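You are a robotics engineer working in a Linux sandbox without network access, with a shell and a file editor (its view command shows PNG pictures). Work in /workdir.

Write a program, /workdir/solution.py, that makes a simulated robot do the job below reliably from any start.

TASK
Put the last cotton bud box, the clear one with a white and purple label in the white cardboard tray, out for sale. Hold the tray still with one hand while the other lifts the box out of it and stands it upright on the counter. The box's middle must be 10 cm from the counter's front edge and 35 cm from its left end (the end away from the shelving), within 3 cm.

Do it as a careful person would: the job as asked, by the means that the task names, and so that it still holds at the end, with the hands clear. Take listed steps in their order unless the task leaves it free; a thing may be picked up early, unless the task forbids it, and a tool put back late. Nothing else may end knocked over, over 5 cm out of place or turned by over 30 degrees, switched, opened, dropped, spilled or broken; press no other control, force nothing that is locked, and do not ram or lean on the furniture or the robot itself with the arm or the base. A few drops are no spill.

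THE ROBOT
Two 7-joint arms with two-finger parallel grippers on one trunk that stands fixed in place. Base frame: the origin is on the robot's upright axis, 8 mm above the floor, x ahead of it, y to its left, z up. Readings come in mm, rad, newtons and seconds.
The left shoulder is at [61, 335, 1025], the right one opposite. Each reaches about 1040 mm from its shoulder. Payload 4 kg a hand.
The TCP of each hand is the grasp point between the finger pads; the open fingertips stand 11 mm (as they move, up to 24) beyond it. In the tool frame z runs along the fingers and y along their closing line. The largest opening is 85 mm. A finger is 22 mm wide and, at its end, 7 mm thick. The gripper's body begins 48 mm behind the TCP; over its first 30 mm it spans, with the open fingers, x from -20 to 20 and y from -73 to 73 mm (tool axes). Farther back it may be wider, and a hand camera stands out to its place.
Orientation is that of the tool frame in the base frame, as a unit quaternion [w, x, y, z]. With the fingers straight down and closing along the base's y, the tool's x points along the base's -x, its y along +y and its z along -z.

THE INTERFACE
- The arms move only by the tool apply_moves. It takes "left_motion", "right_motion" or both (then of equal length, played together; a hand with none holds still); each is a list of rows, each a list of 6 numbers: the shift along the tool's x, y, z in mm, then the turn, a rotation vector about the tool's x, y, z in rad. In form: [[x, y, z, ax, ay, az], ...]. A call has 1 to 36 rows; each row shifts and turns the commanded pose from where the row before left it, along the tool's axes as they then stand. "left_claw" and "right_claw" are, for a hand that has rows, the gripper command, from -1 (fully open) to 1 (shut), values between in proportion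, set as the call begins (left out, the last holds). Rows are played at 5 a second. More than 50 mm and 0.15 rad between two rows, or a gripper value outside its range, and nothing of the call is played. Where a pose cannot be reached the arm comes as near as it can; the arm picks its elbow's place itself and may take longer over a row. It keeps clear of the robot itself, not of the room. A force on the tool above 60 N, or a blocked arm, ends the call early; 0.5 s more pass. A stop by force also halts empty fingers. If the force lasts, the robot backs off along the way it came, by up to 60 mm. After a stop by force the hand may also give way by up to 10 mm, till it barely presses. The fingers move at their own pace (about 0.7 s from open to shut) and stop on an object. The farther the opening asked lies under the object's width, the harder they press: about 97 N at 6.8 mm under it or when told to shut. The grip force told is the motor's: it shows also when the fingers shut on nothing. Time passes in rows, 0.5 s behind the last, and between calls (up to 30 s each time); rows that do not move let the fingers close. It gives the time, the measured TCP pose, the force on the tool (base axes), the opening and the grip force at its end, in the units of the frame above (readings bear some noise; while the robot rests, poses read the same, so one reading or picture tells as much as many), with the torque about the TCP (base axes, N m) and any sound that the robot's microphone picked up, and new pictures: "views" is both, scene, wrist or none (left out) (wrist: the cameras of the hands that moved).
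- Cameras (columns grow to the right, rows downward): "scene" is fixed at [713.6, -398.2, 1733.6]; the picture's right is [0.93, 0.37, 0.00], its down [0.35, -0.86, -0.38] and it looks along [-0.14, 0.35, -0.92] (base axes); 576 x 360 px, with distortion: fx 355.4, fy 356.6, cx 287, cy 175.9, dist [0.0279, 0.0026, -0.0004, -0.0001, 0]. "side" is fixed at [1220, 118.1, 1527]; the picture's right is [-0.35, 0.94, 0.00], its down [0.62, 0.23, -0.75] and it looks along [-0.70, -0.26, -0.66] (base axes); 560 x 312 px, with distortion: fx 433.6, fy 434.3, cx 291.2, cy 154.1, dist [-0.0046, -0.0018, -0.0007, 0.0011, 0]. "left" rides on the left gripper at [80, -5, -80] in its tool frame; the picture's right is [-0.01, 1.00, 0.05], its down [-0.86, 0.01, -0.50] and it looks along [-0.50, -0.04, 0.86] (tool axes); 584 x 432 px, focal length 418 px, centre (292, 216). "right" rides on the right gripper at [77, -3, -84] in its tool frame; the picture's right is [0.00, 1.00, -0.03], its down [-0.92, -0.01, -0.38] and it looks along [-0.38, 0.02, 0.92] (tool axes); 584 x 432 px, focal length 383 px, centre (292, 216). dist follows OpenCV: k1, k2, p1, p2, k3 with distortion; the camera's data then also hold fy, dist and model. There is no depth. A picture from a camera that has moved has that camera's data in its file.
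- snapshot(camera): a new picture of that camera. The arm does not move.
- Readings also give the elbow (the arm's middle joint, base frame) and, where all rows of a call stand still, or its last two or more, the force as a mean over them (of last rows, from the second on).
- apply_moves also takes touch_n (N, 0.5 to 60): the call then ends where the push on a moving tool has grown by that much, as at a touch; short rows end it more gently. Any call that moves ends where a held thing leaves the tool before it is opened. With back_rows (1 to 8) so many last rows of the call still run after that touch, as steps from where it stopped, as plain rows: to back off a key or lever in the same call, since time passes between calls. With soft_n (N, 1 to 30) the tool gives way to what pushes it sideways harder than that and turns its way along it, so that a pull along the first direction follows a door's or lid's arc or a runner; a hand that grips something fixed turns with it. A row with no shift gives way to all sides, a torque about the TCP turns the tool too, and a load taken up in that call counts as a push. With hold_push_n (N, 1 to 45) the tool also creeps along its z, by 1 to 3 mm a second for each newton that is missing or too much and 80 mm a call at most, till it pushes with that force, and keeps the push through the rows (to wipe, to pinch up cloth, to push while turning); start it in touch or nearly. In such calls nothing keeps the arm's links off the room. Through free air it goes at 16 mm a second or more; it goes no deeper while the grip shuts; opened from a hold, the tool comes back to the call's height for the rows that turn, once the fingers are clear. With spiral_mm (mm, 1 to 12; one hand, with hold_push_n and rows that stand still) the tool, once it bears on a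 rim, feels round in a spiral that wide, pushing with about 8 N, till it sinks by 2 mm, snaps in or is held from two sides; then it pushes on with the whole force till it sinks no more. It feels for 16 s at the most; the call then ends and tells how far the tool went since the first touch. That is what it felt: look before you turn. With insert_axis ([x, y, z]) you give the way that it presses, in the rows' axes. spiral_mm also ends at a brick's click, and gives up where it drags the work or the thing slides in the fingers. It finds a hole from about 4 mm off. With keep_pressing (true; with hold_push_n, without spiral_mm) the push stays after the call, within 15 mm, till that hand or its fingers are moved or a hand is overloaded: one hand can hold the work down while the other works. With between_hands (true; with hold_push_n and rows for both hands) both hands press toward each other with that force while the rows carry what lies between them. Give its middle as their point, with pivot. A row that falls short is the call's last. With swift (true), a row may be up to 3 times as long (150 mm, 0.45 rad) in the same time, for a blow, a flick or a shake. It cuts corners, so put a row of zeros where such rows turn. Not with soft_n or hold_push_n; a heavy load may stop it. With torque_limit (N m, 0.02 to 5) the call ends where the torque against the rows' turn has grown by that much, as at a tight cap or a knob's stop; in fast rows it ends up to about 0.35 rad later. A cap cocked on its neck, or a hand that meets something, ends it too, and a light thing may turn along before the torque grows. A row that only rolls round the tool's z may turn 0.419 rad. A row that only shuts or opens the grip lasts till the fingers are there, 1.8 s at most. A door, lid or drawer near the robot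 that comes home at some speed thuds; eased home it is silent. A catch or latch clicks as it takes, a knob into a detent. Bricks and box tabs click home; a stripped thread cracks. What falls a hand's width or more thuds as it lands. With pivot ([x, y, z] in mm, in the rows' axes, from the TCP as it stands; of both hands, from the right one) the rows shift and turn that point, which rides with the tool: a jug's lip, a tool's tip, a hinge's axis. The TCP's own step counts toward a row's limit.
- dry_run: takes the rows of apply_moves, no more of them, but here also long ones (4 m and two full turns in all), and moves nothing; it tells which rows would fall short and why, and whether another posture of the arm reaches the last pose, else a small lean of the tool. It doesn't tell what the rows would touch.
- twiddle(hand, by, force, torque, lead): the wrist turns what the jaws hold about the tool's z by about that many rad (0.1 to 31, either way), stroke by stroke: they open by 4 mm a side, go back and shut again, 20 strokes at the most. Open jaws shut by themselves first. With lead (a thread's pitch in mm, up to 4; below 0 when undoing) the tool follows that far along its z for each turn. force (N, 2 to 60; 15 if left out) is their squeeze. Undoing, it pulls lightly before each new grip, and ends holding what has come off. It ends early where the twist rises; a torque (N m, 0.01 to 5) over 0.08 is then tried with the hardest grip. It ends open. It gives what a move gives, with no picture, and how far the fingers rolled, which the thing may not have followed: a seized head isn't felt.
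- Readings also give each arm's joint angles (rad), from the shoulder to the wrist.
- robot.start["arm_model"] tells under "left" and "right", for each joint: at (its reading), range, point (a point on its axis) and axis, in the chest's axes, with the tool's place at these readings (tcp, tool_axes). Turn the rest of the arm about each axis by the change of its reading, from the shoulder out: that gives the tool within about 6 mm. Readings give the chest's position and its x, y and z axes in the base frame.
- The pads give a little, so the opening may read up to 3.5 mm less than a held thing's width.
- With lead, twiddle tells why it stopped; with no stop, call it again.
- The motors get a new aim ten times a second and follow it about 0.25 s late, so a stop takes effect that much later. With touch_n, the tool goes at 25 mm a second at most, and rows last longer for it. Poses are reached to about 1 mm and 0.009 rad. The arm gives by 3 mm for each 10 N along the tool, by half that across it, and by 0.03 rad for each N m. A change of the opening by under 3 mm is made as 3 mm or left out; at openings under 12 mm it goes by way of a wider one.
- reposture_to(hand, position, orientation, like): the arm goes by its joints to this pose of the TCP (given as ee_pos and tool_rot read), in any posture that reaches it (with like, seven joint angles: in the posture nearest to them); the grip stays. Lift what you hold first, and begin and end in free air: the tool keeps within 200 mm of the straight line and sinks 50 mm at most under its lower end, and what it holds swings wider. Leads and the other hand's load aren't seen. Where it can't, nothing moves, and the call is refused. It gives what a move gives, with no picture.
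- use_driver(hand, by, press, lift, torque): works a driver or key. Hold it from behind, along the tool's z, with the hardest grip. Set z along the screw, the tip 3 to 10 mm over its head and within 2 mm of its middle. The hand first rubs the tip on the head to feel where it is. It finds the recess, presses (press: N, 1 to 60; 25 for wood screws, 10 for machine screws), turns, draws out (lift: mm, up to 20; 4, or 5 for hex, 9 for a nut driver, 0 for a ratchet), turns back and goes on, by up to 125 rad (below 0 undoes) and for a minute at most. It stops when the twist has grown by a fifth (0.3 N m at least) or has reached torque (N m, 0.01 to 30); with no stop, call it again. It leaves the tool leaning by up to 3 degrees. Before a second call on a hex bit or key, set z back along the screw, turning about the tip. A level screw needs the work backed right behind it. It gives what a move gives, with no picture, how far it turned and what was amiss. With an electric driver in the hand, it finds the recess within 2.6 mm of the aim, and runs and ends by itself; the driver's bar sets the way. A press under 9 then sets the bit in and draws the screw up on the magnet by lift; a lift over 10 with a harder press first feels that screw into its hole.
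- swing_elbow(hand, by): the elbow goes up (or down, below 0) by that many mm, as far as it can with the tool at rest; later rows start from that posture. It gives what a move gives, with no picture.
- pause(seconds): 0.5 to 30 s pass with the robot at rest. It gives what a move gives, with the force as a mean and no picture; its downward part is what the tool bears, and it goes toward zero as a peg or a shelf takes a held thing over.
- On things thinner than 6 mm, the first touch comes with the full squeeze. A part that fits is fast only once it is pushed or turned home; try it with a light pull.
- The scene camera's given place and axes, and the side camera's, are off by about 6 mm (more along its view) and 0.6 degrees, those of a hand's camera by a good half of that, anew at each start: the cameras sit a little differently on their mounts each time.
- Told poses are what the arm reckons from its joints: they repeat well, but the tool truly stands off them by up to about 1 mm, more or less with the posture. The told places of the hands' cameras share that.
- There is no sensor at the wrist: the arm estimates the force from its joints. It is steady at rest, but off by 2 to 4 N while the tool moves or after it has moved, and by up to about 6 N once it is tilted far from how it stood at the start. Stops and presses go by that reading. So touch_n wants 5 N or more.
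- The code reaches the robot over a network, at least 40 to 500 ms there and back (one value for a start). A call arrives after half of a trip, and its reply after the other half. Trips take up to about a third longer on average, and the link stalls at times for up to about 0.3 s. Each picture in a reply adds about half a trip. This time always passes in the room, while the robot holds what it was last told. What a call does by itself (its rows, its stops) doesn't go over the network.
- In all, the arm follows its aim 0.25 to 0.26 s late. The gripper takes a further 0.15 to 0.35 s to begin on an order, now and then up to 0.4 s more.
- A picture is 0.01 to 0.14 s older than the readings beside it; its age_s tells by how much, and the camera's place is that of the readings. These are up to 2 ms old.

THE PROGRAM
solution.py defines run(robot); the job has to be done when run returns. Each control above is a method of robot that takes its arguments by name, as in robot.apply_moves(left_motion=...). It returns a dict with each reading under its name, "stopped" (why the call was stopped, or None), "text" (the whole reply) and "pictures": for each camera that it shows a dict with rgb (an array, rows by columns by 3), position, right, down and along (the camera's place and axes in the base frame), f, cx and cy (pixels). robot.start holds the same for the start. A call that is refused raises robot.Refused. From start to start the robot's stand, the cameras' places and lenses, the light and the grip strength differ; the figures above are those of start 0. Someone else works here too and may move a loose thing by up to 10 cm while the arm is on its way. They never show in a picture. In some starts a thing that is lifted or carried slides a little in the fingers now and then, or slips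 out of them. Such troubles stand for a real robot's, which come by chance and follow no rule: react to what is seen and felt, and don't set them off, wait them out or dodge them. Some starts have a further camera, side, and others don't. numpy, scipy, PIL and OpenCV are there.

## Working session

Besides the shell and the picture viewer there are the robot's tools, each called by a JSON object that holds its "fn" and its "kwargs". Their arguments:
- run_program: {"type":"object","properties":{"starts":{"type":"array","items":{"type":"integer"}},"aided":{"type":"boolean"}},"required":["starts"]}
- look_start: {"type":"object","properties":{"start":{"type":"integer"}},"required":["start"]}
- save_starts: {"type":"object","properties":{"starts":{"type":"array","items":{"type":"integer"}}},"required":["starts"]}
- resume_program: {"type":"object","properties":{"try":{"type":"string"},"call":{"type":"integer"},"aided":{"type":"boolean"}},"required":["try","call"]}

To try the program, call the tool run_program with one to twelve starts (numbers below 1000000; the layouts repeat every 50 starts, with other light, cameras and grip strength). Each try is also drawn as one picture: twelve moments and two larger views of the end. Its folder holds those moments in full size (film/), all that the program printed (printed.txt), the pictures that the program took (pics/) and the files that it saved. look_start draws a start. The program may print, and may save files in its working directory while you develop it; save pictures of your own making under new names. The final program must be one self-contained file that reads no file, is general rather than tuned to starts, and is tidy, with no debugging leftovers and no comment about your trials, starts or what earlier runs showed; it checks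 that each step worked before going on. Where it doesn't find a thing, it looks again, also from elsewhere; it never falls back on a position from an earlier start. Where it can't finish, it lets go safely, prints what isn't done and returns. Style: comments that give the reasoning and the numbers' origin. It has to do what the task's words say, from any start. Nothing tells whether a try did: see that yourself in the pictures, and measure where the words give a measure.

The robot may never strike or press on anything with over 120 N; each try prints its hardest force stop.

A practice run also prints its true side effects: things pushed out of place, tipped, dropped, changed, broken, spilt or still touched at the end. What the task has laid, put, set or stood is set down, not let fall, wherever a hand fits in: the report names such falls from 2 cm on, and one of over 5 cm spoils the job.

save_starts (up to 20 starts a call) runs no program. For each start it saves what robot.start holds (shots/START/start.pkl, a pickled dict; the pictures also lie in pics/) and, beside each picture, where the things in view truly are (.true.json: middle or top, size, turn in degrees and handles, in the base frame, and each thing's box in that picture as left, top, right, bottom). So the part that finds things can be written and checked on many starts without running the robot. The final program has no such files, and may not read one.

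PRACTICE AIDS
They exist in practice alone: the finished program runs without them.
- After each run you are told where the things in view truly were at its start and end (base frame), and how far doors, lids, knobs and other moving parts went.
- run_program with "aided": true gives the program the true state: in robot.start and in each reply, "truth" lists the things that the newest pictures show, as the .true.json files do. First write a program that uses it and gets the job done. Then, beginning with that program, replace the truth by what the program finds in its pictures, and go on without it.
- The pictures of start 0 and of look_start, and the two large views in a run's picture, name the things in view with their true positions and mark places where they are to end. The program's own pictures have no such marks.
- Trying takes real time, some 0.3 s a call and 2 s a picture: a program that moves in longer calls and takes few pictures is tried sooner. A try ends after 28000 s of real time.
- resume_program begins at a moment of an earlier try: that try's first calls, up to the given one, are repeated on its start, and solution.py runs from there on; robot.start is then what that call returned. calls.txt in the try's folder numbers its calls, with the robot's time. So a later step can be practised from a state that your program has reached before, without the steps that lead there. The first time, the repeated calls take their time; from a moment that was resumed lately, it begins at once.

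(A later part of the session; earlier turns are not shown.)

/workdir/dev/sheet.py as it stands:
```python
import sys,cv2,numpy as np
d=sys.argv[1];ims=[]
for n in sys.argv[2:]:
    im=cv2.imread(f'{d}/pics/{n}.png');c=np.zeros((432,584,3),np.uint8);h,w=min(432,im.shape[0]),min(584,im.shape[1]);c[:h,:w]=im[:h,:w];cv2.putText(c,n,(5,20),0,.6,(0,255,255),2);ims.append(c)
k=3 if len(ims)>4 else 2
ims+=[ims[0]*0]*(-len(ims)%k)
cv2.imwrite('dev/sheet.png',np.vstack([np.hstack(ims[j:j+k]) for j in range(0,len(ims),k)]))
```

View /workdir/runs/005_start0/film.png

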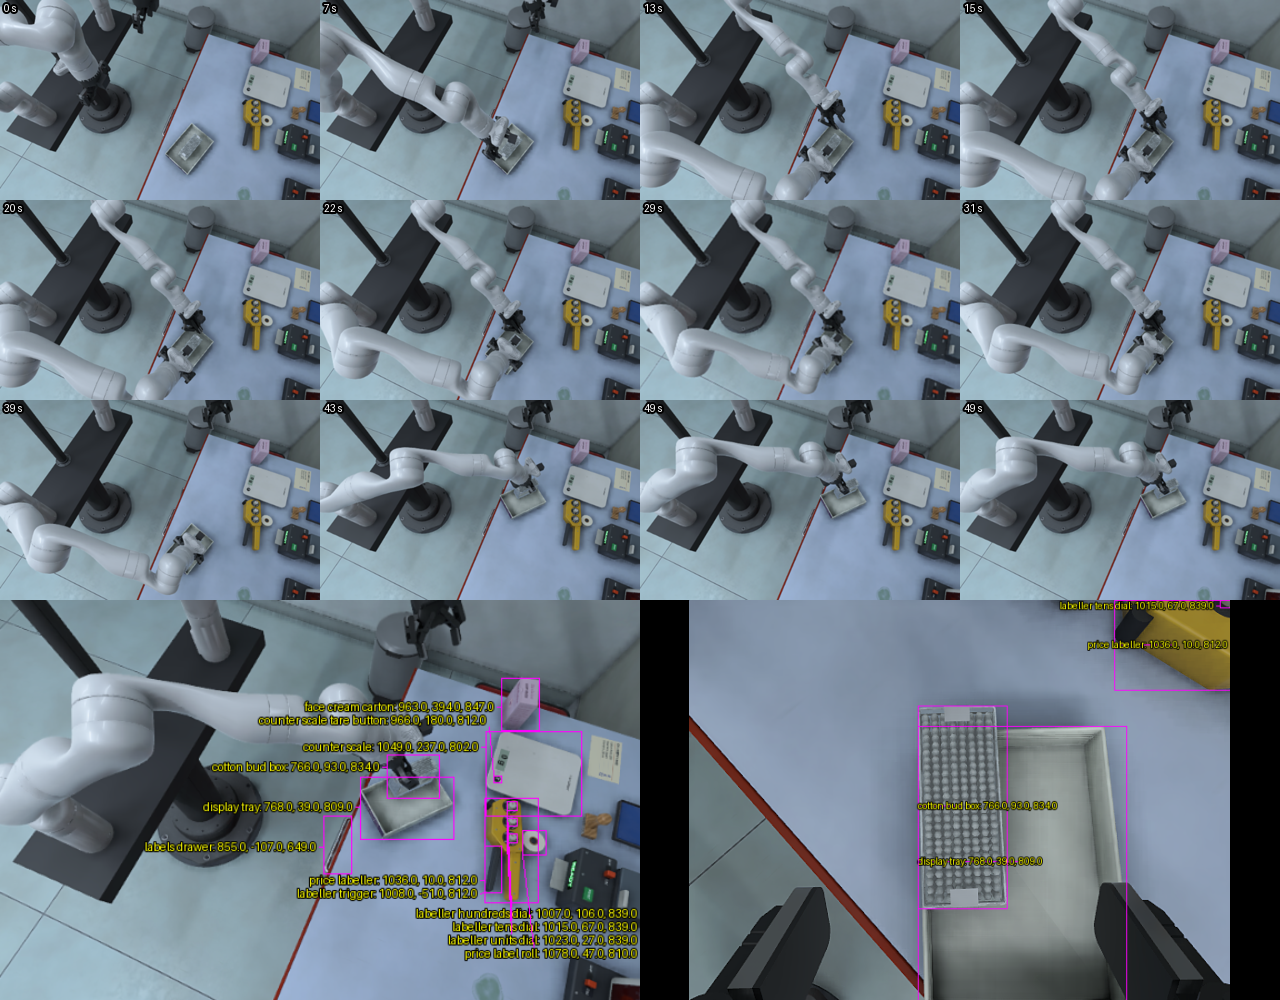

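View /workdir/dev/sheet.png

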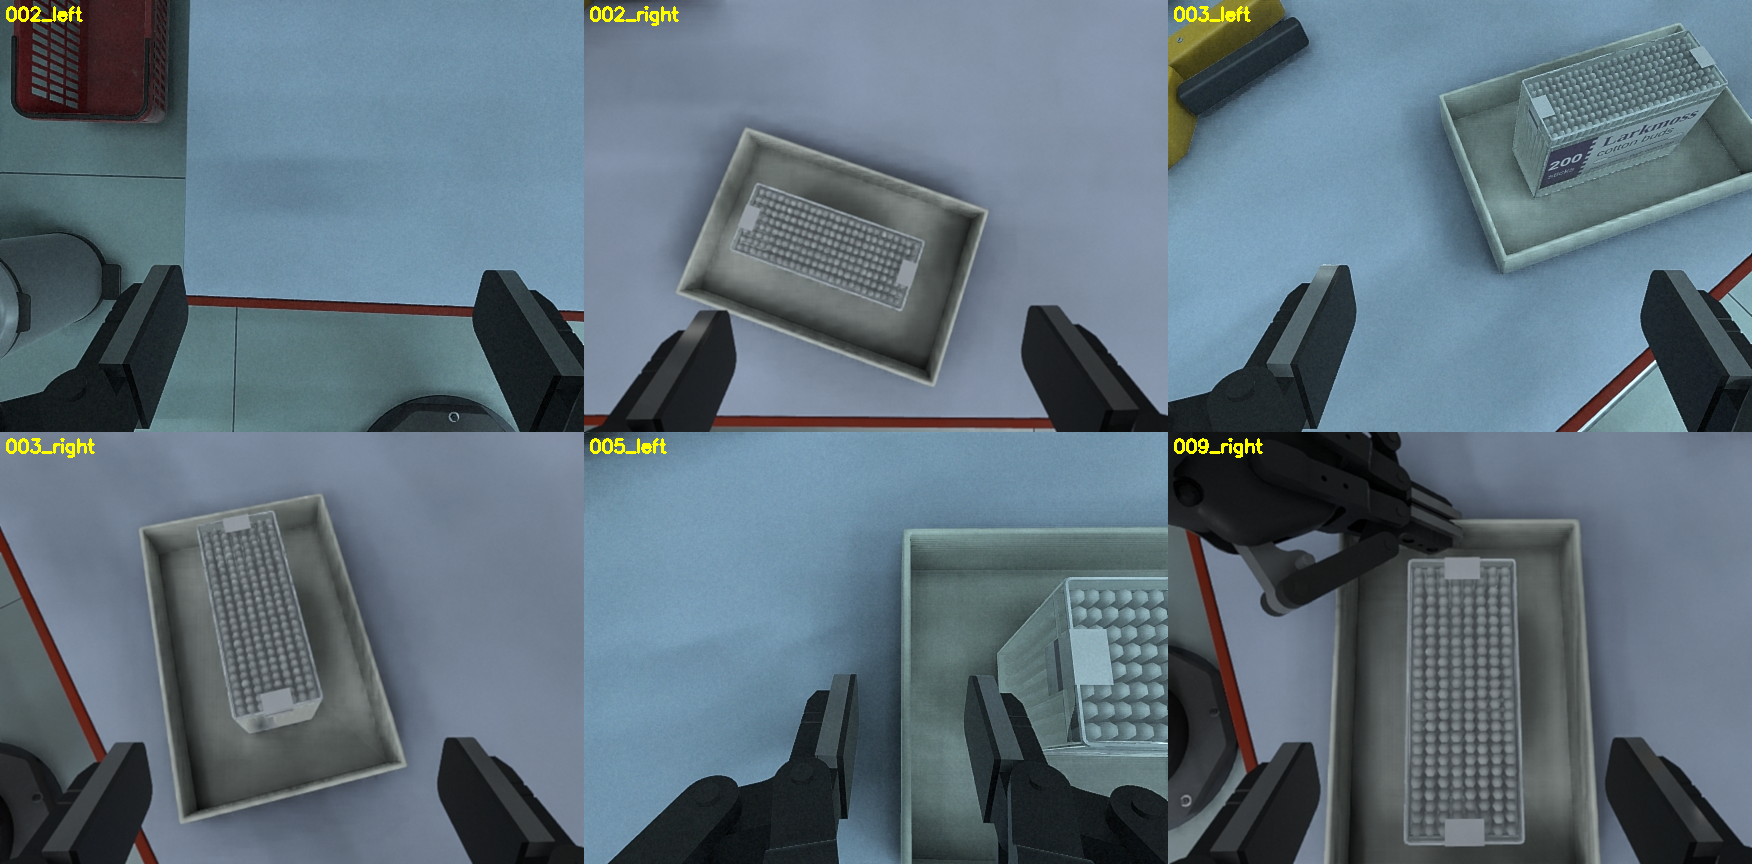

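```bash
cd /workdir; python3 dev/sheet.py runs/005_start0 010_right 011_side 012_left 018_right 019_side 020_left
```

```text
(no output)
```

View /workdir/dev/sheet.png

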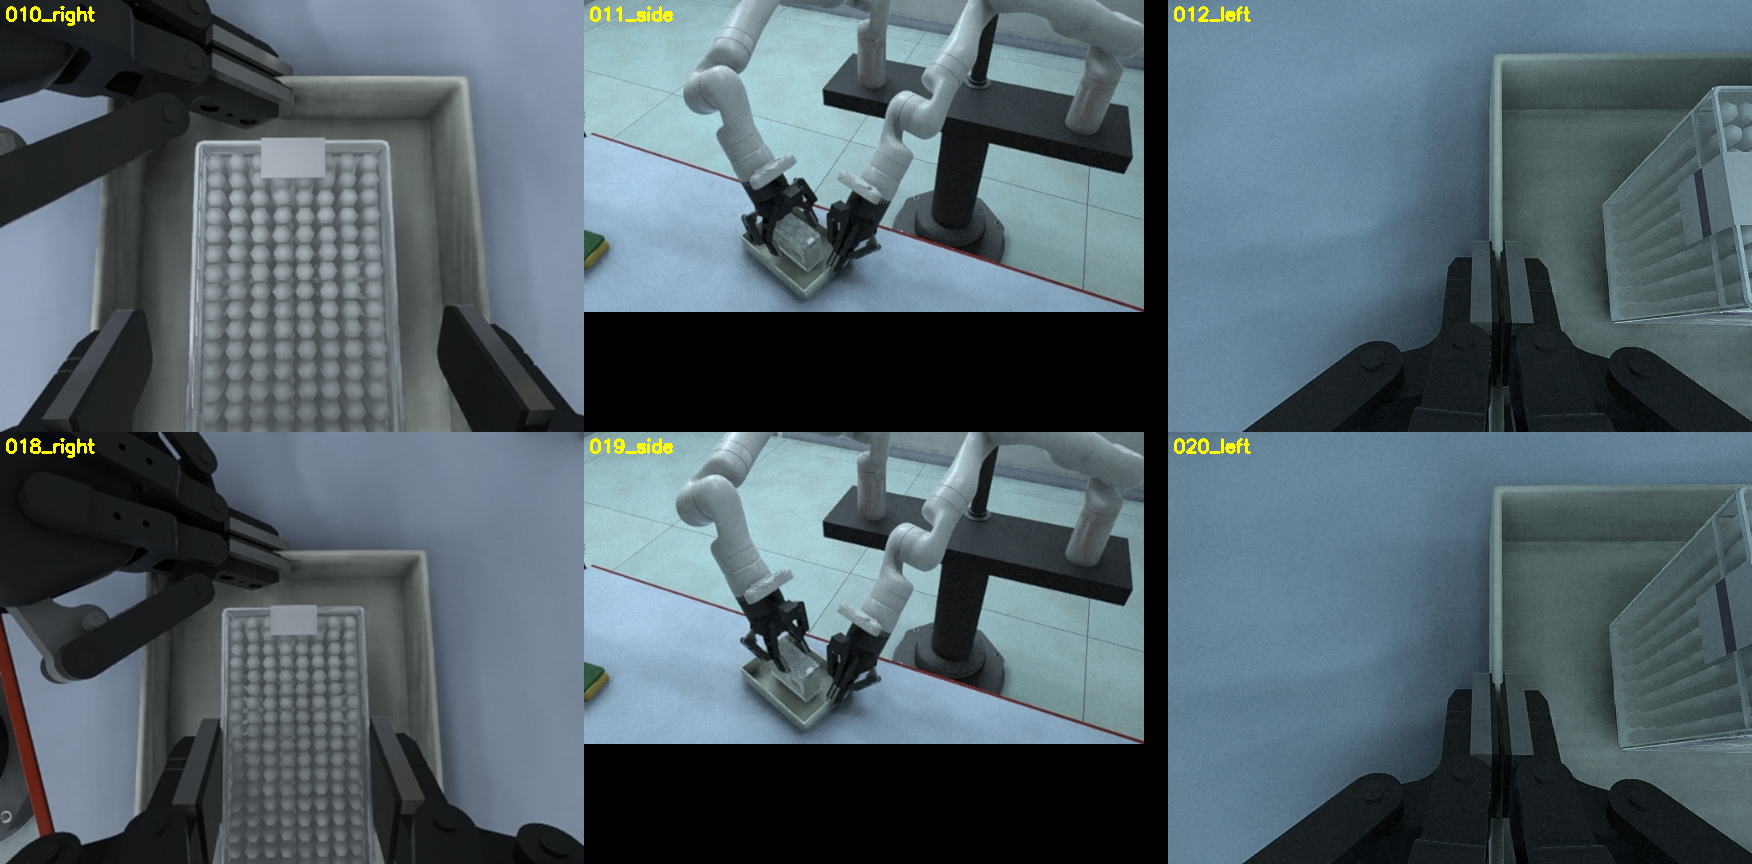

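```bash
cd /workdir; grep -E "left_elbow|left_joint" runs/005_start0/printed.txt | sed -n 15,16p
cat > dev/p_geom.py <<'E'
"""Hold the display tray with one hand while the other stands the cotton bud box on the counter.

Lengths are in mm and angles in rad, in the robot's base frame unless said otherwise.
"""
from collections import namedtuple
from itertools import product

import cv2
import numpy as np
from scipy.ndimage import distance_transform_edt, map_coordinates
from scipy.optimize import least_squares
from scipy.spatial.distance import cdist
from scipy.spatial.transform import Rotation

# The task's own measures.
FROM_FRONT, FROM_LEFT_END = 100.0, 350.0

# Rough length, width and height of the two articles. They serve to recognise them; the
# sizes that the hands go by are measured in the pictures.
TRAY_SIZE = np.array([190.0, 128.0, 35.0])
BOX_SIZE = np.array([107.0, 43.0, 76.0])
CARD = 4.0  # thickness of the tray's floor and walls

# From the gripper's description.
FULL_OPENING = 85.0
PAD_HALF = 11.0   # half a finger's width
LINK_HALF = 20.0  # half the width of the links and the body behind the fingers

# Upper arm and forearm add up to 735 mm; the last 17 mm would need a straight elbow.
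WRIST_REACH = 718.0

HANDS = ("left", "right")
OTHER = {"left": "right", "right": "left"}
SIDE = {"left": 1.0, "right": -1.0}
UP = np.array([0.0, 0.0, 1.0])
DEG = np.pi / 180


class Trouble(Exception):
    """A step did not work; the message says which."""


# ------------------------------------------------------------------------------ geometry

Pose = namedtuple("Pose", "pos rot")


def norm(v):
    return np.linalg.norm(v, axis=-1)


def wrap(angle, period=2 * np.pi):
    return (angle + period / 2) % period - period / 2


def level(heading):
    return np.array([np.cos(heading), np.sin(heading), 0.0])


def heading_of(v):
    return np.arctan2(v[1], v[0])


def turn(rotvec):
    return Rotation.from_rotvec(rotvec).as_matrix()


def turn_between(a, b):
    """Rotation vector from orientation a to orientation b, in a's axes."""
    return Rotation.from_matrix(a.T @ b).as_rotvec()


def aim(heading, tilt):
    """Fingers down but tilted toward a heading, closing line level, camera on the upper side."""
    z = np.sin(tilt) * level(heading) - np.cos(tilt) * UP
    x = np.cos(tilt) * level(heading) + np.sin(tilt) * UP
    return np.column_stack([x, np.cross(z, x), z])


def shifted(pose, by):
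    return Pose(pose.pos + by, pose.rot)


def between(a, b, part):
    return Pose(a.pos + part * (b.pos - a.pos), a.rot @ turn(part * turn_between(a.rot, b.rot)))


class Block(namedtuple("Block", "pos rot size")):
    """A cuboid: its middle, its axes (length, width, height) as columns, and its size."""

    @property
    def heading(self):
        return heading_of(self.rot[:, 0])

    @property
    def top(self):
        return self.pos[2] + np.abs(self.rot[2]) @ self.size / 2

    @property
    def foot(self):
        return 2 * self.pos[2] - self.top

    def at(self, parts):
        """Points given in parts of the half sizes: (1, 1, 1) is a top corner."""
        return self.pos + (np.asarray(parts) * self.size / 2) @ self.rot.T

    def distance(self, points):
        over = np.abs((points - self.pos) @ self.rot) - self.size / 2
        return norm(np.maximum(over, 0)) + np.minimum(over.max(-1), 0)

    def gap(self, balls):
        return (self.distance(balls[:, :3]) - balls[:, 3]).min()

    def carried(self, old, new):
        """Where the block gets to when a hand that holds it goes from one pose to another."""
        change = new.rot @ old.rot.T
        return Block(new.pos + change @ (self.pos - old.pos), change @ self.rot, self.size)


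def standing(x, y, foot, heading, size):
    return Block(np.array([x, y, foot + size[2] / 2]), turn(heading * UP), np.array(size, float))


def tip_reach(opening):
    """How far the fingertips stand beyond the TCP: they swing on 57.5 mm links, which gives
    the stated 11 mm when open and 24 mm when shut."""
    return np.sqrt(57.5 ** 2 - (opening / 2 - 5.5) ** 2) - 33.0


def hand_balls(pose, opening):
    """Balls (x, y, z, radius) that cover the fingers, their links, the camera and the wrist."""
    half, tip = opening / 2, tip_reach(opening)
    finger = [(x, half + 4, tip - back, 7) for x in (-5, 5) for back in (6, 19, 32)]
    finger += [(0, half + 13, tip - 47, 18), (0, half / 2 + 42, tip - 68, 15),
               (0, half / 4 + 48, tip - 90, 17)]
    balls = finger + [(x, -y, z, r) for x, y, z, r in finger]
    balls += [(84, y, -94, 22) for y in (-34, 0, 34)] + [(55, 0, -115, 22), (0, 0, -82, 36)]
    balls += [(0, 0, z, 46) for z in (-125, -170, -215, -260)] + [(0, 0, -310, 58)]
    balls = np.array(balls, float)
    balls[:, :3] = pose.pos + balls[:, :3] @ pose.rot.T
    return balls


def block_balls(block):
    """Small balls on a block's corners, edges and faces."""
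    points = block.at(list(product((-0.9, -0.45, 0, 0.45, 0.9), (-0.75, 0.75), (-0.85, 0, 0.85))))
    return np.column_stack([points, np.full(len(points), 8.0)])


def gap(a, b):
    return (cdist(a[:, :3], b[:, :3]) - a[:, 3:] - b[:, 3]).min()


class Arm:
    """An arm as shoulder, elbow and wrist: enough to judge reach and clearance."""

    def __init__(self, hand, start):
        model = start["arm_model"][hand]
        shoulder, elbow, wrist = np.array(model["point"])[[1, 3, 5]]
        self.side = SIDE[hand]
        self.shoulder = np.array(start["chest position"]) + shoulder @ np.array(start["chest axes"])
        self.upper, self.fore = norm(elbow - shoulder), norm(wrist - elbow)
        self.hand_length = norm(np.array(model["tcp"]) - wrist)

    def wrist(self, pose):
        return pose.pos - self.hand_length * pose.rot[:, 2]

    def bearing(self, point):
        return heading_of(point - self.shoulder)

    def stretch(self, pose):
        return norm(self.wrist(pose) - self.shoulder)

    def reaches(self, *poses):
        """The wrist is in reach and not bent back by more than its joint's 117 degrees allow."""
        return all(400 < self.stretch(p) < WRIST_REACH
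                   and (self.wrist(p) - self.shoulder) @ p.rot[:, 2] > -0.42 * self.stretch(p)
                   for p in poses)

    def elbow(self, pose, swing):
        """The elbow's place when it is swung outward by an angle from its highest."""
        line = self.wrist(pose) - self.shoulder
        length = norm(line)
        line = line / length
        along = (length ** 2 + self.upper ** 2 - self.fore ** 2) / (2 * length)
        high = UP - line[2] * line
        out = self.side * np.array([-line[1], line[0], 0.0])
        off = (np.cos(swing) * high + np.sin(swing) * out) / norm(high)
        return self.shoulder + along * line + np.sqrt(max(self.upper ** 2 - along ** 2, 0)) * off

    def balls(self, pose, opening, elbow=None):
        """The hand's balls and the arm's, whose links are about 100 mm thick."""
        elbow = self.elbow(pose, 30 * DEG) if elbow is None else elbow
        links = np.vstack([np.linspace(self.wrist(pose), elbow, 8)[1:],
                           np.linspace(elbow, self.shoulder, 8)[1:4]])
        return np.vstack([hand_balls(pose, opening), np.column_stack([links, np.full(10, 50.0)])])

E
cat > dev/p_motion.py <<'E'

# -------------------------------------------------------------------------------- motion

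class Body:
    """The robot's controls in terms of poses, with its latest readings."""

    def __init__(self, robot):
        self.robot = robot
        self.now = robot.start
        self.arms = {hand: Arm(hand, robot.start) for hand in HANDS}

    def pose(self, hand):
        w, x, y, z = self.now[hand + "_tool_rot"]
        return Pose(np.array(self.now[hand + "_ee_pos"], float),
                    Rotation.from_quat([x, y, z, w]).as_matrix())

    def opening(self, hand):
        return self.now[hand + "_grip_width"]

    def squeeze(self, hand):
        return self.now[hand + "_gripper_force"]

    def balls(self, hand):
        return self.arms[hand].balls(self.pose(hand), self.opening(hand),
                                     np.array(self.now[hand + "_elbow"]))

    def is_at(self, hand, pose):
        here = self.pose(hand)
        return norm(here.pos - pose.pos) < 5 and norm(turn_between(here.rot, pose.rot)) < 0.05

    def move(self, routes, step=35.0, **options):
        """Lead hands through their lists of poses, by `step` mm a row at most (5 rows a second).

        Tells whether they all arrived without a stop."""
        legs = {}
        for hand, route in routes.items():
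            stops = [self.pose(hand), *route]
            # A row may turn 0.15 rad to 50 mm of shift; slow rows turn slowly too.
            rows = [max(norm(b.pos - a.pos) / step,
                        norm(turn_between(a.rot, b.rot)) / min(0.13, step / 150), 1e-6)
                    for a, b in zip(stops, stops[1:])]
            legs[hand] = stops, np.concatenate([[0], np.cumsum(rows)])
        count = int(np.ceil(max(marks[-1] for _, marks in legs.values())))
        motions = {}
        for hand, (stops, marks) in legs.items():
            places = np.interp(np.linspace(0, marks[-1], count + 1), marks, np.arange(len(stops)))
            poses = [between(stops[int(p)], stops[int(np.ceil(p))], p % 1) for p in places]
            motions[hand + "_motion"] = [
                [*((b.pos - a.pos) @ a.rot).tolist(), *turn_between(a.rot, b.rot).tolist()]
                for a, b in zip(poses, poses[1:])]
        for first in range(0, count, 36):
            part = {name: rows[first:first + 36] for name, rows in motions.items()}
            self.now = self.robot.apply_moves(**part, **options)
            if self.now["stopped"]:
                return False
        return all(self.is_at(hand, route[-1]) for hand, route in routes.items())

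    def set_jaws(self, hand, opening):
        claw = float(np.clip(1 - 2 * opening / FULL_OPENING, -1, 1))
        self.now = self.robot.apply_moves(**{hand + "_motion": [[0.0] * 6] * 2,
                                             hand + "_claw": claw})

E
cat > dev/t_aided.py <<'E'
HOLD_OPEN=28.
def grasps(arm,box):
    out=[]
    for flip,skew,tilt in product((0,np.pi),(0,-4,4,-8,8,-12,12,-16,16,-20,20),(15,22,30,37,45,52)):
        t=tilt*DEG; hd=wrap(box.heading+flip+skew*DEG)
        if abs(wrap(hd-arm.bearing(box.pos)))>115*DEG: continue
        d=LINK_HALF*(np.cos(t)-np.sin(t))
        g=Pose(np.array([*box.pos[:2],box.top-d]),aim(hd,t))
        if arm.reaches(g,shifted(g,45*UP)): out.append((abs(skew)*2.5+abs(tilt-20)*.4,g,hd,t))
    return sorted(out,key=lambda o:o[0])
def holds(arm,tray,box):
    out=[]
    for k,s,d,tilt,extra in product((0,1),(-1,1),(-1,1),(25,35,45,55),(0,20,45)):
        t=tilt*DEG;n=s*tray.rot[:,k];h=d*tray.rot[:,1-k]
        rise=24*np.cos(t)+PAD_HALF*np.sin(t)-20
        back=(6-rise+LINK_HALF/np.sin(t))*np.tan(t)+CARD+extra
        p=tray.pos+n*(tray.size[k]-CARD)/2+h*(back-tray.size[1-k]/2);p[2]=tray.top+rise
        g=Pose(p,aim(heading_of(h),t))
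        if abs(wrap(heading_of(h)-arm.bearing(p)))>115*DEG or not arm.reaches(g,shifted(g,40*UP)): continue
        c=min(box.gap(hand_balls(shifted(g,z*UP),HOLD_OPEN)) for z in(0,20))
        if c>3: out.append((max(0,12-c)*2+extra*.05+abs(tilt-45)*.1,g))
    return sorted(out,key=lambda o:o[0])
def carry(arm,g,hd,t,box,goal,inward,other):
    parts=[0,0,0,*np.linspace(0,1,8)[1:],1]
    offs=np.arange(0,141,20.);hds=hd+np.arange(-12,13)*10*DEG
    way=goal-box.pos;way[2]=0
    best={(0,12):(0,[],1e9)}
    for li,part in enumerate(parts[1:]):
        new={}
        for i,j in product(range(len(offs) if li<len(parts)-2 else 1),range(25)):
            prev=[(best[a,b][0]+.15*(i-a)**2+.1*(j-b)**2,best[a,b]) for a in range(i-2,i+3) for b in range(j-2,j+3) if (a,b) in best]
            if not prev: continue
            p=Pose(g.pos+way*part+inward*offs[i]+UP*(43 if li<len(parts)-2 else 0),aim(hds[j],t))
            if not arm.reaches(p): continue
            c=gap(np.vstack([arm.balls(p,43),block_balls(box.carried(g,p))]),other)
            if c<10: continue
            cost,pr=min(prev,key=lambda o:o[0])
            new[i,j]=(cost+max(0,45-c)**2/100+.05*i,pr[1]+[p],min(pr[2],c))
        best=new
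        if not best: return None
    return min(best.values(),key=lambda o:o[0])
def look_pose(body,hand,target,dist,dh=0,t0=28):
    arm=body.arms[hand]
    for tilt in range(t0,70,4):
        R=aim(arm.bearing(target)+dh,tilt*DEG)
        p=Pose(target-R@(np.array([78,0,-82])+dist*np.array([-.36,0,.93])),R)
        if arm.reaches(p): return p
    return p
TH={}
def truth(body):
    for c in ('left','right','scene'):
        r=body.robot.snapshot(camera=c)
        for t in r['truth']: TH[t['name']]=t
    t=TH['display tray'];x=TH['cotton bud box']
    return standing(*t['centre'][:2],t['foot_top_z'][0],(t['yaw']+90)*DEG,np.array(t['size'])[[1,0,2]]),standing(*x['centre'][:2],x['foot_top_z'][0],x['yaw']*DEG,x['size'])
def run(robot):
    import time
    body=Body(robot)
    for t in robot.start['truth']: TH[t['name']]=t
    T=np.array(TH['display tray']['centre']);z=TH['display tray']['foot_top_z'][0]
    mid={h:Pose(np.array([520,SIDE[h]*230,z+260]),aim(-SIDE[h]*np.pi/2,.1)) for h in HANDS}
    body.move({'left':[mid['left'],look_pose(body,'left',np.array([T[0]-30,440,z]),340)],'right':[mid['right'],look_pose(body,'right',T,300)]})
    tray,box=truth(body)
    c=TH['stocking counter'];cu=level(c['yaw']*DEG);cv=level(c['yaw']*DEG+np.pi/2)
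    goal=np.array(c['top'])+cu*(350-c['size'][0]/2)+cv*(100-c['size'][1]/2)
    body.move({'left':[look_pose(body,'left',tray.pos,320,-.2,50)],'right':[look_pose(body,'right',tray.pos,290,.5,44)]})
    tray,box=truth(body)
    for it in range(3):
        t0=time.time();c=[]
        for h in HANDS:
            A,Bm=body.arms[h],body.arms[OTHER[h]]
            for (c1,g,hd,t),(c2,k) in product(grasps(A,box)[:10],holds(Bm,tray,box)):
                ob=Bm.balls(k,HOLD_OPEN,Bm.elbow(k,80*DEG))
                cl=min(gap(A.balls(shifted(g,zz*UP),85),ob) for zz in(0,45))
                if cl>8:c.append((c1+c2+max(0,30-cl),h,g,hd,t,k,ob,cl))
        c.sort(key=lambda o:o[0]);best=None
        for o in c[:25]:
            if best and o[0]>best[0]:break
            r=carry(body.arms[o[1]],o[2],o[3],o[4],box,goal,cv,o[6])
            if r and(not best or r[0]+o[0]<best[0]):best=(r[0]+o[0],o,r)
        if not best: print('no plan',len(c));return
        _,(c0,h,g,hd,t,k,ob,cl),r=best;o=OTHER[h]
        print(h,'cost',round(c0),round(r[0]),'tilt',round(t/DEG),'skew',round(wrap(hd-box.heading,np.pi)/DEG),'htilt',round(np.arccos(-k.rot[2,2])/DEG),'clear',round(cl),round(r[2]),'t',round(time.time()-t0,1))
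        body.set_jaws(o,HOLD_OPEN)
        hov=shifted(g,45*UP-25*level(hd))
        ok=body.move({h:[shifted(hov,20*UP-25*level(body.arms[h].bearing(g.pos))),hov],o:[shifted(k,70*UP-30*level(body.arms[o].bearing(k.pos))),shifted(k,40*UP)]})
        if not ok: print('hover failed')
        by=body.arms[o].elbow(k,80*DEG)[2]-body.now[o+'_elbow'][2]
        if h=='right' and by<-20: body.now=robot.swing_elbow(hand=o,by=float(by))
        t2,b2=truth(body)
        same=norm(t2.pos-tray.pos)+norm(b2.pos-box.pos)<4
        tray,box=t2,b2
        if same:break
        print('moved');body.move({x:[shifted(body.pose(x),50*UP-30*level(body.arms[x].bearing(g.pos)))] for x in HANDS})
    if not body.move({o:[k]},step=5,touch_n=8):print('hold descent failed')
    body.set_jaws(o,2.);print('pinch',body.opening(o),body.squeeze(o))
    truth(body)
    if not body.move({h:[shifted(g,30*UP),g]},step=5,touch_n=8):print('descent failed')
    body.set_jaws(h,box.size[1]-3);print('grip',body.opening(h),body.squeeze(h))
    truth(body)
    if not body.move({h:[shifted(g,43*UP)]},step=10):print('lift',body.now['stopped'])
    truth(body)
    if body.squeeze(h)>5:
        if not body.move({h:r[1][:-1]+[shifted(r[1][-1],10*UP)]},step=18):print('carry',body.now['stopped'])
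        truth(body)
    if body.squeeze(h)>5:
        body.move({h:[shifted(body.pose(h),-24*UP)]},step=1.5,touch_n=5)
        print('down',round(body.pose(h).pos[2]-g.pos[2],1),body.now[h+'_ft_force'])
    body.set_jaws(h,85)
    body.move({h:[shifted(body.pose(h),45*UP-10*body.pose(h).rot[:,2])]})
    truth(body)
    body.set_jaws(o,HOLD_OPEN)
    body.move({o:[shifted(k,30*UP)]})
    print('err',(truth(body)[1].pos-goal).round())
E
cat > dev/t_log.py <<'E'


_run = run
class _Spy:
    def __init__(s, robot):
        s._r = robot; s.start = robot.start; s.Refused = robot.Refused; s.n = 0; s.rec = []
        s.f = open('log.txt', 'w'); s.last = {}
        s.keep('start', {}, robot.start)
    def keep(s, name, kw, r):
        import copy
        q = {k: v for k, v in r.items() if k != 'pictures'}
        q['pictures'] = {c: {**p, 'rgb': cv2.imencode('.png', np.ascontiguousarray(p['rgb']))[1]} for c, p in (r.get('pictures') or {}).items()}
        s.rec.append((name, kw, q))
        a = ' '.join(f'{k}={len(v) if k.endswith("motion") else (round(v,2) if isinstance(v,float) else v)}' for k, v in kw.items())
        line = f"{s.n} t={r.get('time_s')} {name} {a}"
        for h in HANDS:
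            if (h + '_motion' in kw or kw.get('hand') == h) and h + '_ee_pos' in r:
                line += f" | {h[0]} {r[h+'_ee_pos']} F{r[h+'_ft_force']} w{r[h+'_grip_width']} g{r[h+'_gripper_force']}"
        for l in r['text'].split('\n'):
            if l and not l.startswith(('left_', 'right_', 'chest', 'time_s', 'pictures')) and 'joints allow' not in l: line += ' !! ' + l[:170]
        for t in r.get('truth') or []:
            if t['name'] in ('display tray', 'cotton bud box'):
                v = (t['centre'], t['yaw'], t['tilt'])
                if s.last.get(t['name']) != v: line += f" ## {t['name'][-4:]} {v}"
                s.last[t['name']] = v
        s.f.write(line + '\n'); s.f.flush()
    def __getattr__(s, name):
        def call(**kw):
            s.n += 1
            try: r = getattr(s._r, name)(**kw)
            except s._r.Refused as e:
                s.f.write(f'{s.n} {name} REFUSED {e}\n'); s.rec.append((name, kw, str(e))); raise
            s.keep(name, kw, r); return r
        return call
def run(robot):
    import pickle
    spy = _Spy(robot)
    globals()['_note'] = lambda *a: (spy.f.write('   > ' + ' '.join(str(np.round(x, 1)) if isinstance(x, (float, np.ndarray)) else str(x) for x in a) + '\n'), spy.f.flush())
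    try: _run(spy)
    finally: pickle.dump(spy.rec, open('rec.pkl', 'wb'))
E
cat dev/p_geom.py dev/p_motion.py dev/t_aided.py dev/t_log.py > solution.py
```

```text
left_joint angles: [0.787, 1.131, 0.426, 1.038, -0.407, 0.25, -0.049]
left_elbow: [333.9, 64.0, 1201.0]
```

{"fn": "run_program", "kwargs": {"starts": [0,6,12,8], "aided": true}}

```text
start 0: the program ran to its end; ended at 55 s after 43 calls; force stops 0; side effects: the hand isn't clear of display tray; picture: runs/006_start0/film.png
truly, at the start (base frame, mm): display tray middle [784.0, -210.0, 809.0], turned -20.0 degrees; cotton bud box middle [784.0, -210.0, 834.0], turned -110.0 degrees; stocking counter top [1029.0, -233.0, 792.0], turned -91.0 degrees
truly, at the end (base frame, mm): display tray middle [783.0, -211.0, 809.0], turned -20.0 degrees; cotton bud box middle [771.0, 99.0, 830.0], turned -109.0 degrees; stocking counter top [1029.0, -233.0, 792.0], turned -91.0 degrees; labels drawer middle [855.0, -107.0, 649.0], slid to 0.0 (shut 0.0, open 380.0); labeller trigger middle [1008.0, -51.0, 812.0], turned to -0.0 degrees (shut 0.0, open 15.0); counter scale tare button middle [966.0, 180.0, 812.0], slid to -0.0 (shut 0.0, open 2.0); labeller hundreds dial middle [1007.0, 106.0, 839.0], turned to 30.0 degrees (shut 0.0, open 270.0); labeller tens dial middle [1015.0, 67.0, 839.0], turned to 60.0 degrees (shut 0.0, open 270.0); labeller units dial middle [1023.0, 27.0, 839.0], turned to 0.0 degrees (shut 0.0, open 270.0); price labeller middle [1036.0, 10.0, 812.0], turned -78.0 degrees; price label roll middle [1078.0, 47.0, 810.0], turned -78.0 degrees; counter scale middle [1049.0, 237.0, 802.0], turned -91.0 degrees; face cream carton middle [963.0, 394.0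, 847.0], turned -81.0 degrees; print button middle [1185.0, -49.0, 865.0], slid to -0.0 (shut 0.0, open 3.0); testers drawer middle [853.0, -107.0, 465.0], slid to 0.0 (shut 0.0, open 380.0); label printer middle [1228.0, -12.0, 828.0], turned -91.0 degrees
truly, parts that move: labeller trigger turns from 0 (shut) to 15 (open) degrees: -0 at the start, -0 to -0 on the way, -0 at the end; labels drawer slides from 0 (shut) to 380 (open) mm: 0 at the start, 0 to 0 on the way, 0 at the end; labeller units dial turns from 0 (shut) to 270 (open) degrees: 0 at the start, 0 to 0 on the way, 0 at the end; counter scale tare button slides from 0 (shut) to 2 (open) mm: -0 at the start, -0 to -0 on the way, -0 at the end; labeller tens dial turns from 0 (shut) to 270 (open) degrees: 60 at the start, 60 to 60 on the way, 60 at the end; labeller hundreds dial turns from 0 (shut) to 270 (open) degrees: 30 at the start, 30 to 30 on the way, 30 at the end; print button slides from 0 (shut) to 3 (open) mm: -0 at the start, -0 to -0 on the way, -0 at the end; testers drawer slides from 0 (shut) to 380 (open) mm: 0 at the start, 0 to 0 on the way, 0 at the end
right cost 37 46 tilt 45 skew 0 htilt 55 clear 20 10 t 0.3
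pinch 2.8 91.2
grip 42.8 24.3
down 1.8 [-1.6, -1.5, 4.1]
err [ 1.  1. 38.]

start 6: the program ran to its end; ended at 12 s after 8 calls; force stops 0; side effects: none; picture: runs/006_start6/film.png
truly, at the start (base frame, mm): display tray middle [775.0, -174.0, 807.0], turned 0.0 degrees; cotton bud box middle [775.0, -174.0, 832.0], turned -90.0 degrees; stocking counter top [1028.0, -205.0, 790.0], turned -91.0 degrees
truly, at the end (base frame, mm): display tray middle [775.0, -174.0, 807.0], turned 0.0 degrees; cotton bud box middle [775.0, -174.0, 832.0], turned -90.0 degrees; stocking counter top [1028.0, -205.0, 790.0], turned -91.0 degrees; labels drawer middle [852.0, -79.0, 649.0], slid to 0.0 (shut 0.0, open 383.0); labeller tens dial middle [993.0, 93.0, 837.0], turned to 60.0 degrees (shut 0.0, open 270.0); labeller trigger middle [1018.0, -22.0, 810.0], turned to -0.0 degrees (shut 0.0, open 15.0); labeller hundreds dial middle [974.0, 129.0, 837.0], turned to 30.0 degrees (shut 0.0, open 270.0); labeller units dial middle [1011.0, 58.0, 837.0], turned to 0.0 degrees (shut 0.0, open 270.0); price labeller middle [1029.0, 45.0, 810.0], turned -62.0 degrees; counter scale tare button middle [959.0, 207.0, 809.0], slid to -0.0 (shut 0.0, open 2.0); price label roll middle [1059.0, 92.0, 807.0], turned -62.0 degrees
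truly, parts that move: labels drawer slides from 0 (shut) to 383 (open) mm: 0 at the start, 0 to 0 on the way, 0 at the end; labeller trigger turns from 0 (shut) to 15 (open) degrees: -0 at the start, -0 to -0 on the way, -0 at the end; counter scale tare button slides from 0 (shut) to 2 (open) mm: -0 at the start, -0 to -0 on the way, -0 at the end; labeller units dial turns from 0 (shut) to 270 (open) degrees: 0 at the start, 0 to 0 on the way, 0 at the end; labeller tens dial turns from 0 (shut) to 270 (open) degrees: 60 at the start, 60 to 60 on the way, 60 at the end; labeller hundreds dial turns from 0 (shut) to 270 (open) degrees: 30 at the start, 30 to 30 on the way, 30 at the end
no plan 64

start 12: the program ran to its end; ended at 46 s after 37 calls; force stops 0; side effects: the hand isn't clear of shelf buds; cotton bud box was let fall 4 cm into its place; picture: runs/006_start12/film.png
truly, at the start (base frame, mm): display tray middle [797.0, -91.0, 809.0], turned 19.0 degrees; cotton bud box middle [797.0, -91.0, 834.0], turned -71.0 degrees; stocking counter top [1044.0, -97.0, 792.0], turned -83.0 degrees
truly, at the end (base frame, mm): display tray middle [796.0, -91.0, 809.0], turned 19.0 degrees; cotton bud box middle [803.0, -102.0, 834.0], turned -75.0 degrees; stocking counter top [1044.0, -97.0, 792.0], turned -83.0 degrees; labels drawer middle [852.0, 4.0, 650.0], slid to 0.0 (shut 0.0, open 383.0); labeller trigger middle [994.0, 68.0, 812.0], turned to -0.0 degrees (shut 0.0, open 15.0); sponge middle [968.0, -462.0, 808.0]; labeller units dial middle [988.0, 147.0, 839.0], turned to 0.0 degrees (shut 0.0, open 270.0); price labeller middle [1005.0, 134.0, 812.0], turned -63.0 degrees; labeller tens dial middle [969.0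, 183.0, 839.0], turned to 60.0 degrees (shut 0.0, open 270.0); labeller hundreds dial middle [951.0, 218.0, 839.0], turned to 30.0 degrees (shut 0.0, open 270.0); price label roll middle [1036.0, 181.0, 809.0], turned -63.0 degrees; testers drawer middle [779.0, -4.0, 466.0], slid to 71.9 (shut 0.0, open 383.0); counter scale tare button middle [924.0, 303.0, 812.0], slid to -0.0 (shut 0.0, open 2.0); print button middle [1177.0, 102.0, 865.0], slid to -0.0 (shut 0.0, open 3.0); short left case flap middle [1176.0, -426.0, 919.0], turned to 108.0 degrees (shut 0.0, open 190.0)
truly, parts that move: counter scale tare button slides from 0 (shut) to 2 (open) mm: -0 at the start, -0 to -0 on the way, -0 at the end; labeller trigger turns from 0 (shut) to 15 (open) degrees: -0 at the start, -0 to -0 on the way, -0 at the end; labeller hundreds dial turns from 0 (shut) to 270 (open) degrees: 30 at the start, 30 to 30 on the way, 30 at the end; labels drawer slides from 0 (shut) to 383 (open) mm: 0 at the start, 0 to 0 on the way, 0 at the end; labeller units dial turns from 0 (shut) to 270 (open) degrees: 0 at the start, 0 to 0 on the way, 0 at the end; labeller tens dial turns from 0 (shut) to 270 (open) degrees: 60 at the start, 60 to 60 on the way, 60 at the end; print button slides from 0 (shut) to 3 (open) mm: -0 at the start, -0 to -0 on the way, -0 at the end; testers drawer slides from 0 (shut) to 383 (open) mm: 71.9 at the start, 71.9 to 71.9 on the way, 71.9 at the end
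left cost 28 2 tilt 52 skew 0 htilt 45 clear 20 38 t 0.6
pinch 2.9 68.0
grip 43.2 14.4
lift stopped in row 5 (left hand): the held thing left the tool; the commanded pose is now the measured one
err [  65. -301.   42.]

start 8: the program ran to its end; ended at 43 s after 42 calls; force stops 0; side effects: the hand isn't clear of display tray; picture: runs/006_start8/film.png
truly, at the start (base frame, mm): display tray middle [733.0, -71.0, 820.0], turned -7.0 degrees; cotton bud box middle [733.0, -71.0, 844.0], turned -97.0 degrees; stocking counter top [989.0, -79.0, 802.0], turned -87.0 degrees
truly, at the end (base frame, mm): display tray middle [733.0, -71.0, 820.0], turned -7.0 degrees; cotton bud box middle [706.0, 236.0, 840.0], turned -83.0 degrees; stocking counter top [989.0, -79.0, 802.0], turned -87.0 degrees; labeller hundreds dial middle [893.0, 222.0, 849.0], turned to 30.0 degrees (shut 0.0, open 270.0); labeller tens dial middle [920.0, 193.0, 849.0], turned to 60.0 degrees (shut 0.0, open 270.0); counter scale tare button middle [896.0, 327.0, 820.0], slid to -0.0 (shut 0.0, open 2.0); price labeller middle [968.0, 156.0, 822.0], turned -47.0 degrees; labeller units dial middle [947.0, 164.0, 849.0], turned to 0.0 degrees (shut 0.0, open 270.0); labels drawer middle [736.0, 31.0, 660.0], slid to 69.0 (shut 0.0, open 382.0); price label roll middle [984.0, 209.0, 820.0], turned -47.0 degrees; counter scale middle [977.0, 388.0, 811.0], turned -87.0 degrees; labeller trigger middle [975.0, 89.0, 822.0], turned to -0.0 degrees (shut 0.0, open 15.0); face cream carton middle [880.0, 538.0, 857.0], turned -77.0 degrees; sponge middle [927.0, -446.0, 818.0]
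truly, parts that move: counter scale tare button slides from 0 (shut) to 2 (open) mm: -0 at the start, -0 to -0 on the way, -0 at the end; labels drawer slides from 0 (shut) to 382 (open) mm: 69 at the start, 69 to 69 on the way, 69 at the end; labeller hundreds dial turns from 0 (shut) to 270 (open) degrees: 30 at the start, 30 to 30 on the way, 30 at the end; labeller trigger turns from 0 (shut) to 15 (open) degrees: -0 at the start, -0 to -0 on the way, -0 at the end; labeller units dial turns from 0 (shut) to 270 (open) degrees: 0 at the start, 0 to 0 on the way, 0 at the end; labeller tens dial turns from 0 (shut) to 270 (open) degrees: 60 at the start, 60 to 60 on the way, 60 at the end
left cost 26 2 tilt 52 skew 4 htilt 35 clear 29 39 t 0.9
pinch 2.8 53.8
grip 42.7 16.9
down -4.0 [-3.1, -3.8, -0.6]
err [ 1. -1. 38.]
```

```bash
cd /workdir; grep -v snapshot runs/006_start0/log.txt | cut -c1-200| tail -9; grep -v snapshot runs/006_start12/log.txt | cut -c1-330 | tail -7|head -3; python3 - <<'E'
import pickle
r=pickle.load(open('/workdir/runs/006_start0/rec.pkl','rb'))
for n,k,q in r:
    if n=='swing_elbow' or k.get('touch_n')==5: print(n,k.get('by'),q['left_elbow'],q['left_joint angles'],q['right_elbow'],q['right_joint angles'])
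print([k for k in r[2][2]])
E
```

```text
20 t=31.1 apply_moves right_motion=12 touch_n=8 | r [784.1, -209.6, 872.8] F[-1.9, -2.0, 6.5] w85.2 g0.0
21 t=32.8 apply_moves right_motion=2 right_claw=0.06 | r [784.1, -209.4, 872.5] F[-0.3, -2.2, 4.5] w42.8 g24.3 ##  box ([783.0, -210.0, 834.0], -110.0, 0)
25 t=35.5 apply_moves right_motion=5 | r [783.5, -209.9, 915.1] F[-0.1, -3.5, 3.2] w42.8 g23.7 ##  box ([783.0, -211.0, 877.0], -110.0, 0)
29 t=42.7 apply_moves right_motion=28 | r [770.8, 97.8, 884.0] F[0.7, -2.4, 4.0] w42.8 g24.3 ##  box ([770.0, 97.0, 845.0], -110.0, 0)
33 t=47.5 apply_moves right_motion=16 touch_n=5 | r [770.8, 98.1, 873.8] F[-1.6, -1.5, 4.1] w42.8 g24.1 ##  box ([770.0, 97.0, 835.0], -110.0, 0)
34 t=49.2 apply_moves right_motion=2 right_claw=-1.0 | r [770.4, 98.3, 873.6] F[-0.9, -1.8, 6.1] w85.2 g0.1 ##  box ([771.0, 99.0, 830.0], -109.0, 0)
35 t=50.3 apply_moves right_motion=2 | r [768.6, 90.2, 924.6] F[-2.9, -2.5, 2.3] w85.2 g0.0
39 t=52.9 apply_moves left_motion=2 left_claw=0.34 | l [795.1, -115.9, 830.4] F[0.1, -1.7, -1.5] w28.1 g0.0 ## tray ([783.0, -211.0, 809.0], -20.0, 0)
40 t=53.8 apply_moves left_motion=1 | l [795.9, -116.4, 859.5] F[0.4, -0.3, -2.3] w28.1 g0.1
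19 t=30.2 apply_moves left_motion=12 touch_n=8 | l [796.8, -91.0, 876.4] F[3.5, -0.9, -0.2] w85.1 g0.0
20 t=32.2 apply_moves left_motion=2 left_claw=0.06 | l [797.4, -90.6, 876.6] F[4.2, -0.4, 0.7] w43.2 g14.4
24 t=35.7 apply_moves left_motion=5 | l [796.7, -91.3, 918.3] F[4.5, 1.5, -0.3] w39.6 g0.5 !! stopped in row 5 (left hand): the held thing left the tool; the commanded pose is now the measured one ##  box ([803.0, -102.0, 834.0], -75.0, 0)
swing_elbow -178.6368755296719 [244.0, -47.0, 1058.9] [1.143, 1.475, 1.513, 1.204, -1.983, 0.702, 0.654] [400.1, -497.9, 1207.1] [-0.438, 1.133, -0.784, 0.904, -0.08, 1.035, 1.375]
apply_moves None [243.9, -48.9, 1032.9] [1.145, 1.536, 1.492, 1.21, -2.061, 0.665, 0.693] [448.0, -281.0, 1178.9] [0.143, 1.204, -0.627, 0.791, -0.066, 0.724, 1.011]
['stopped', 'text', 'taken', 'truth', 'pictures']
```

View /workdir/runs/006_start0/film.png

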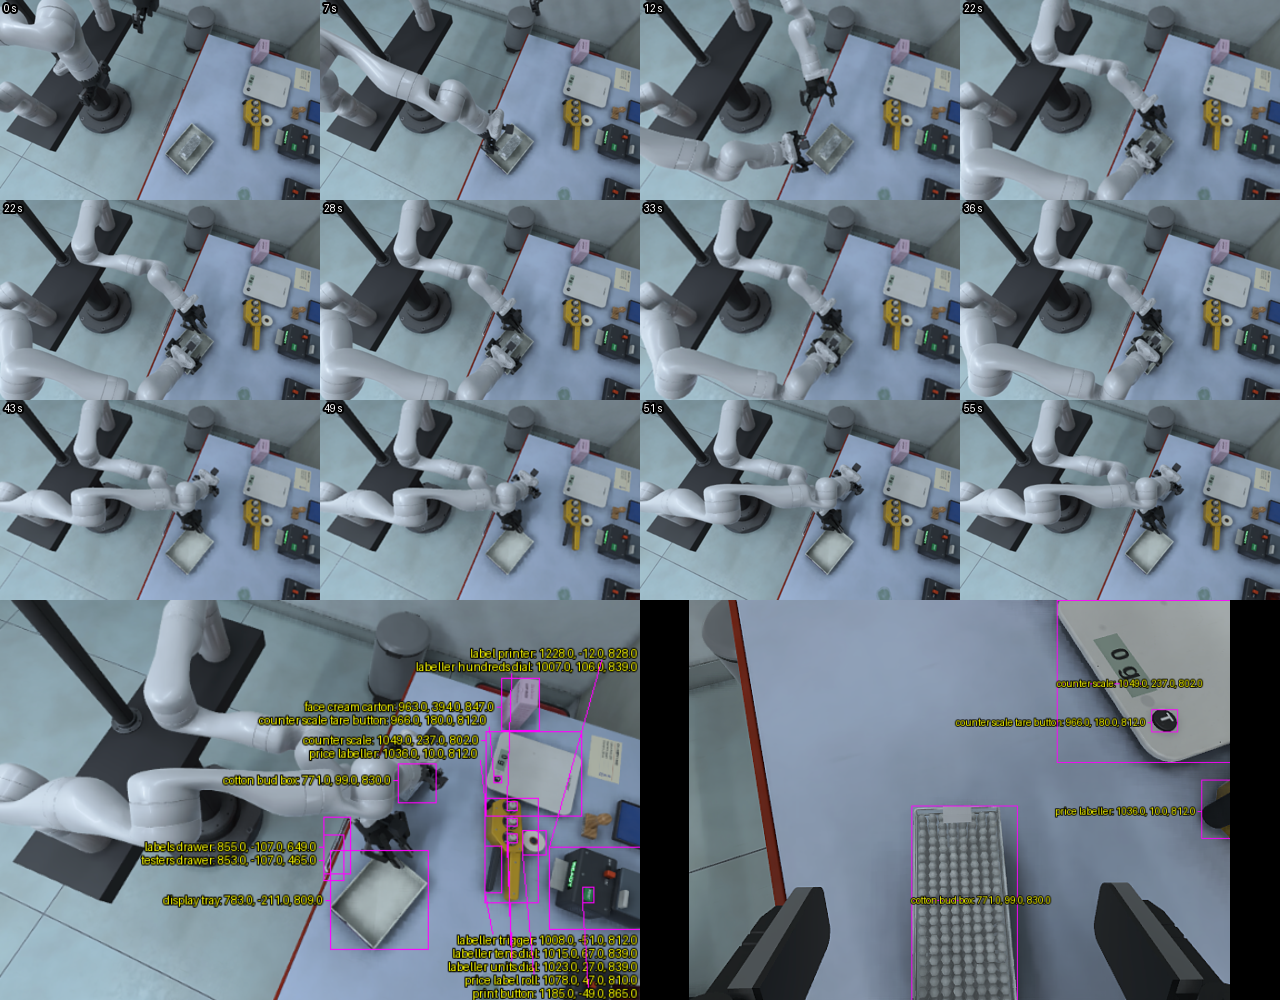

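```bash
cd /workdir; python3 - <<'E'
import pickle
r=pickle.load(open('/workdir/runs/006_start0/rec.pkl','rb'))
for n,k,q in r:
    if k.get('touch_n')==5: print(k['right_motion'][0],q['stopped']);print(q['text'][-900:])
E
sed -i 's/box.size\[1\]-3)/box.size[1]-5.5)/; s/if c<10: continue/if c<0: continue/' dev/t_aided.py
sed -i "s/if l and not l.startswith(('left_', 'right_', 'chest', 'time_s', 'pictures')) and 'joints allow' not in l/if l and not l.startswith(('left_', 'right_', 'chest', 'time_s', 'pictures','taken')) and 'joints allow' not in l/" dev/t_log.py
cat dev/p_geom.py dev/p_motion.py dev/t_aided.py dev/t_log.py > solution.py
```

```text
[-1.0662213279034773, -0.007331504287201529, 1.055044230811501, 0.0, 0.0, 0.0] None
time_s: 47.5
left_ee_pos: [795.1, -115.9, 830.4]
left_tool_rot: [0.079, 0.874, -0.152, 0.455]
left_ft_force: [0.0, -1.9, -1.6]
left_torque: [0.16, -0.03, 0.34]
left_grip_width: 2.8
left_gripper_force: 91.1
left_joint angles: [1.145, 1.536, 1.492, 1.21, -2.061, 0.665, 0.693]
left_elbow: [243.9, -48.9, 1032.9]
right_ee_pos: [770.8, 98.1, 873.8]
right_tool_rot: [-0.219, 0.758, 0.529, 0.312]
right_ft_force: [-1.6, -1.5, 4.1]
right_torque: [-0.4, 0.13, 0.07]
right_grip_width: 42.8
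right_gripper_force: 24.1
right_joint angles: [0.143, 1.204, -0.627, 0.791, -0.066, 0.724, 1.011]
right_elbow: [448.0, -281.0, 1178.9]
right joints allow a turn about the tool's z of: [4.363, -2.443]
chest position: [0.0, -0.0, 1024.9]
chest axes: [[1.0, 0.0, 0.0], [0.0, 1.0, 0.0], [0.0, 0.0, 1.0]]
```

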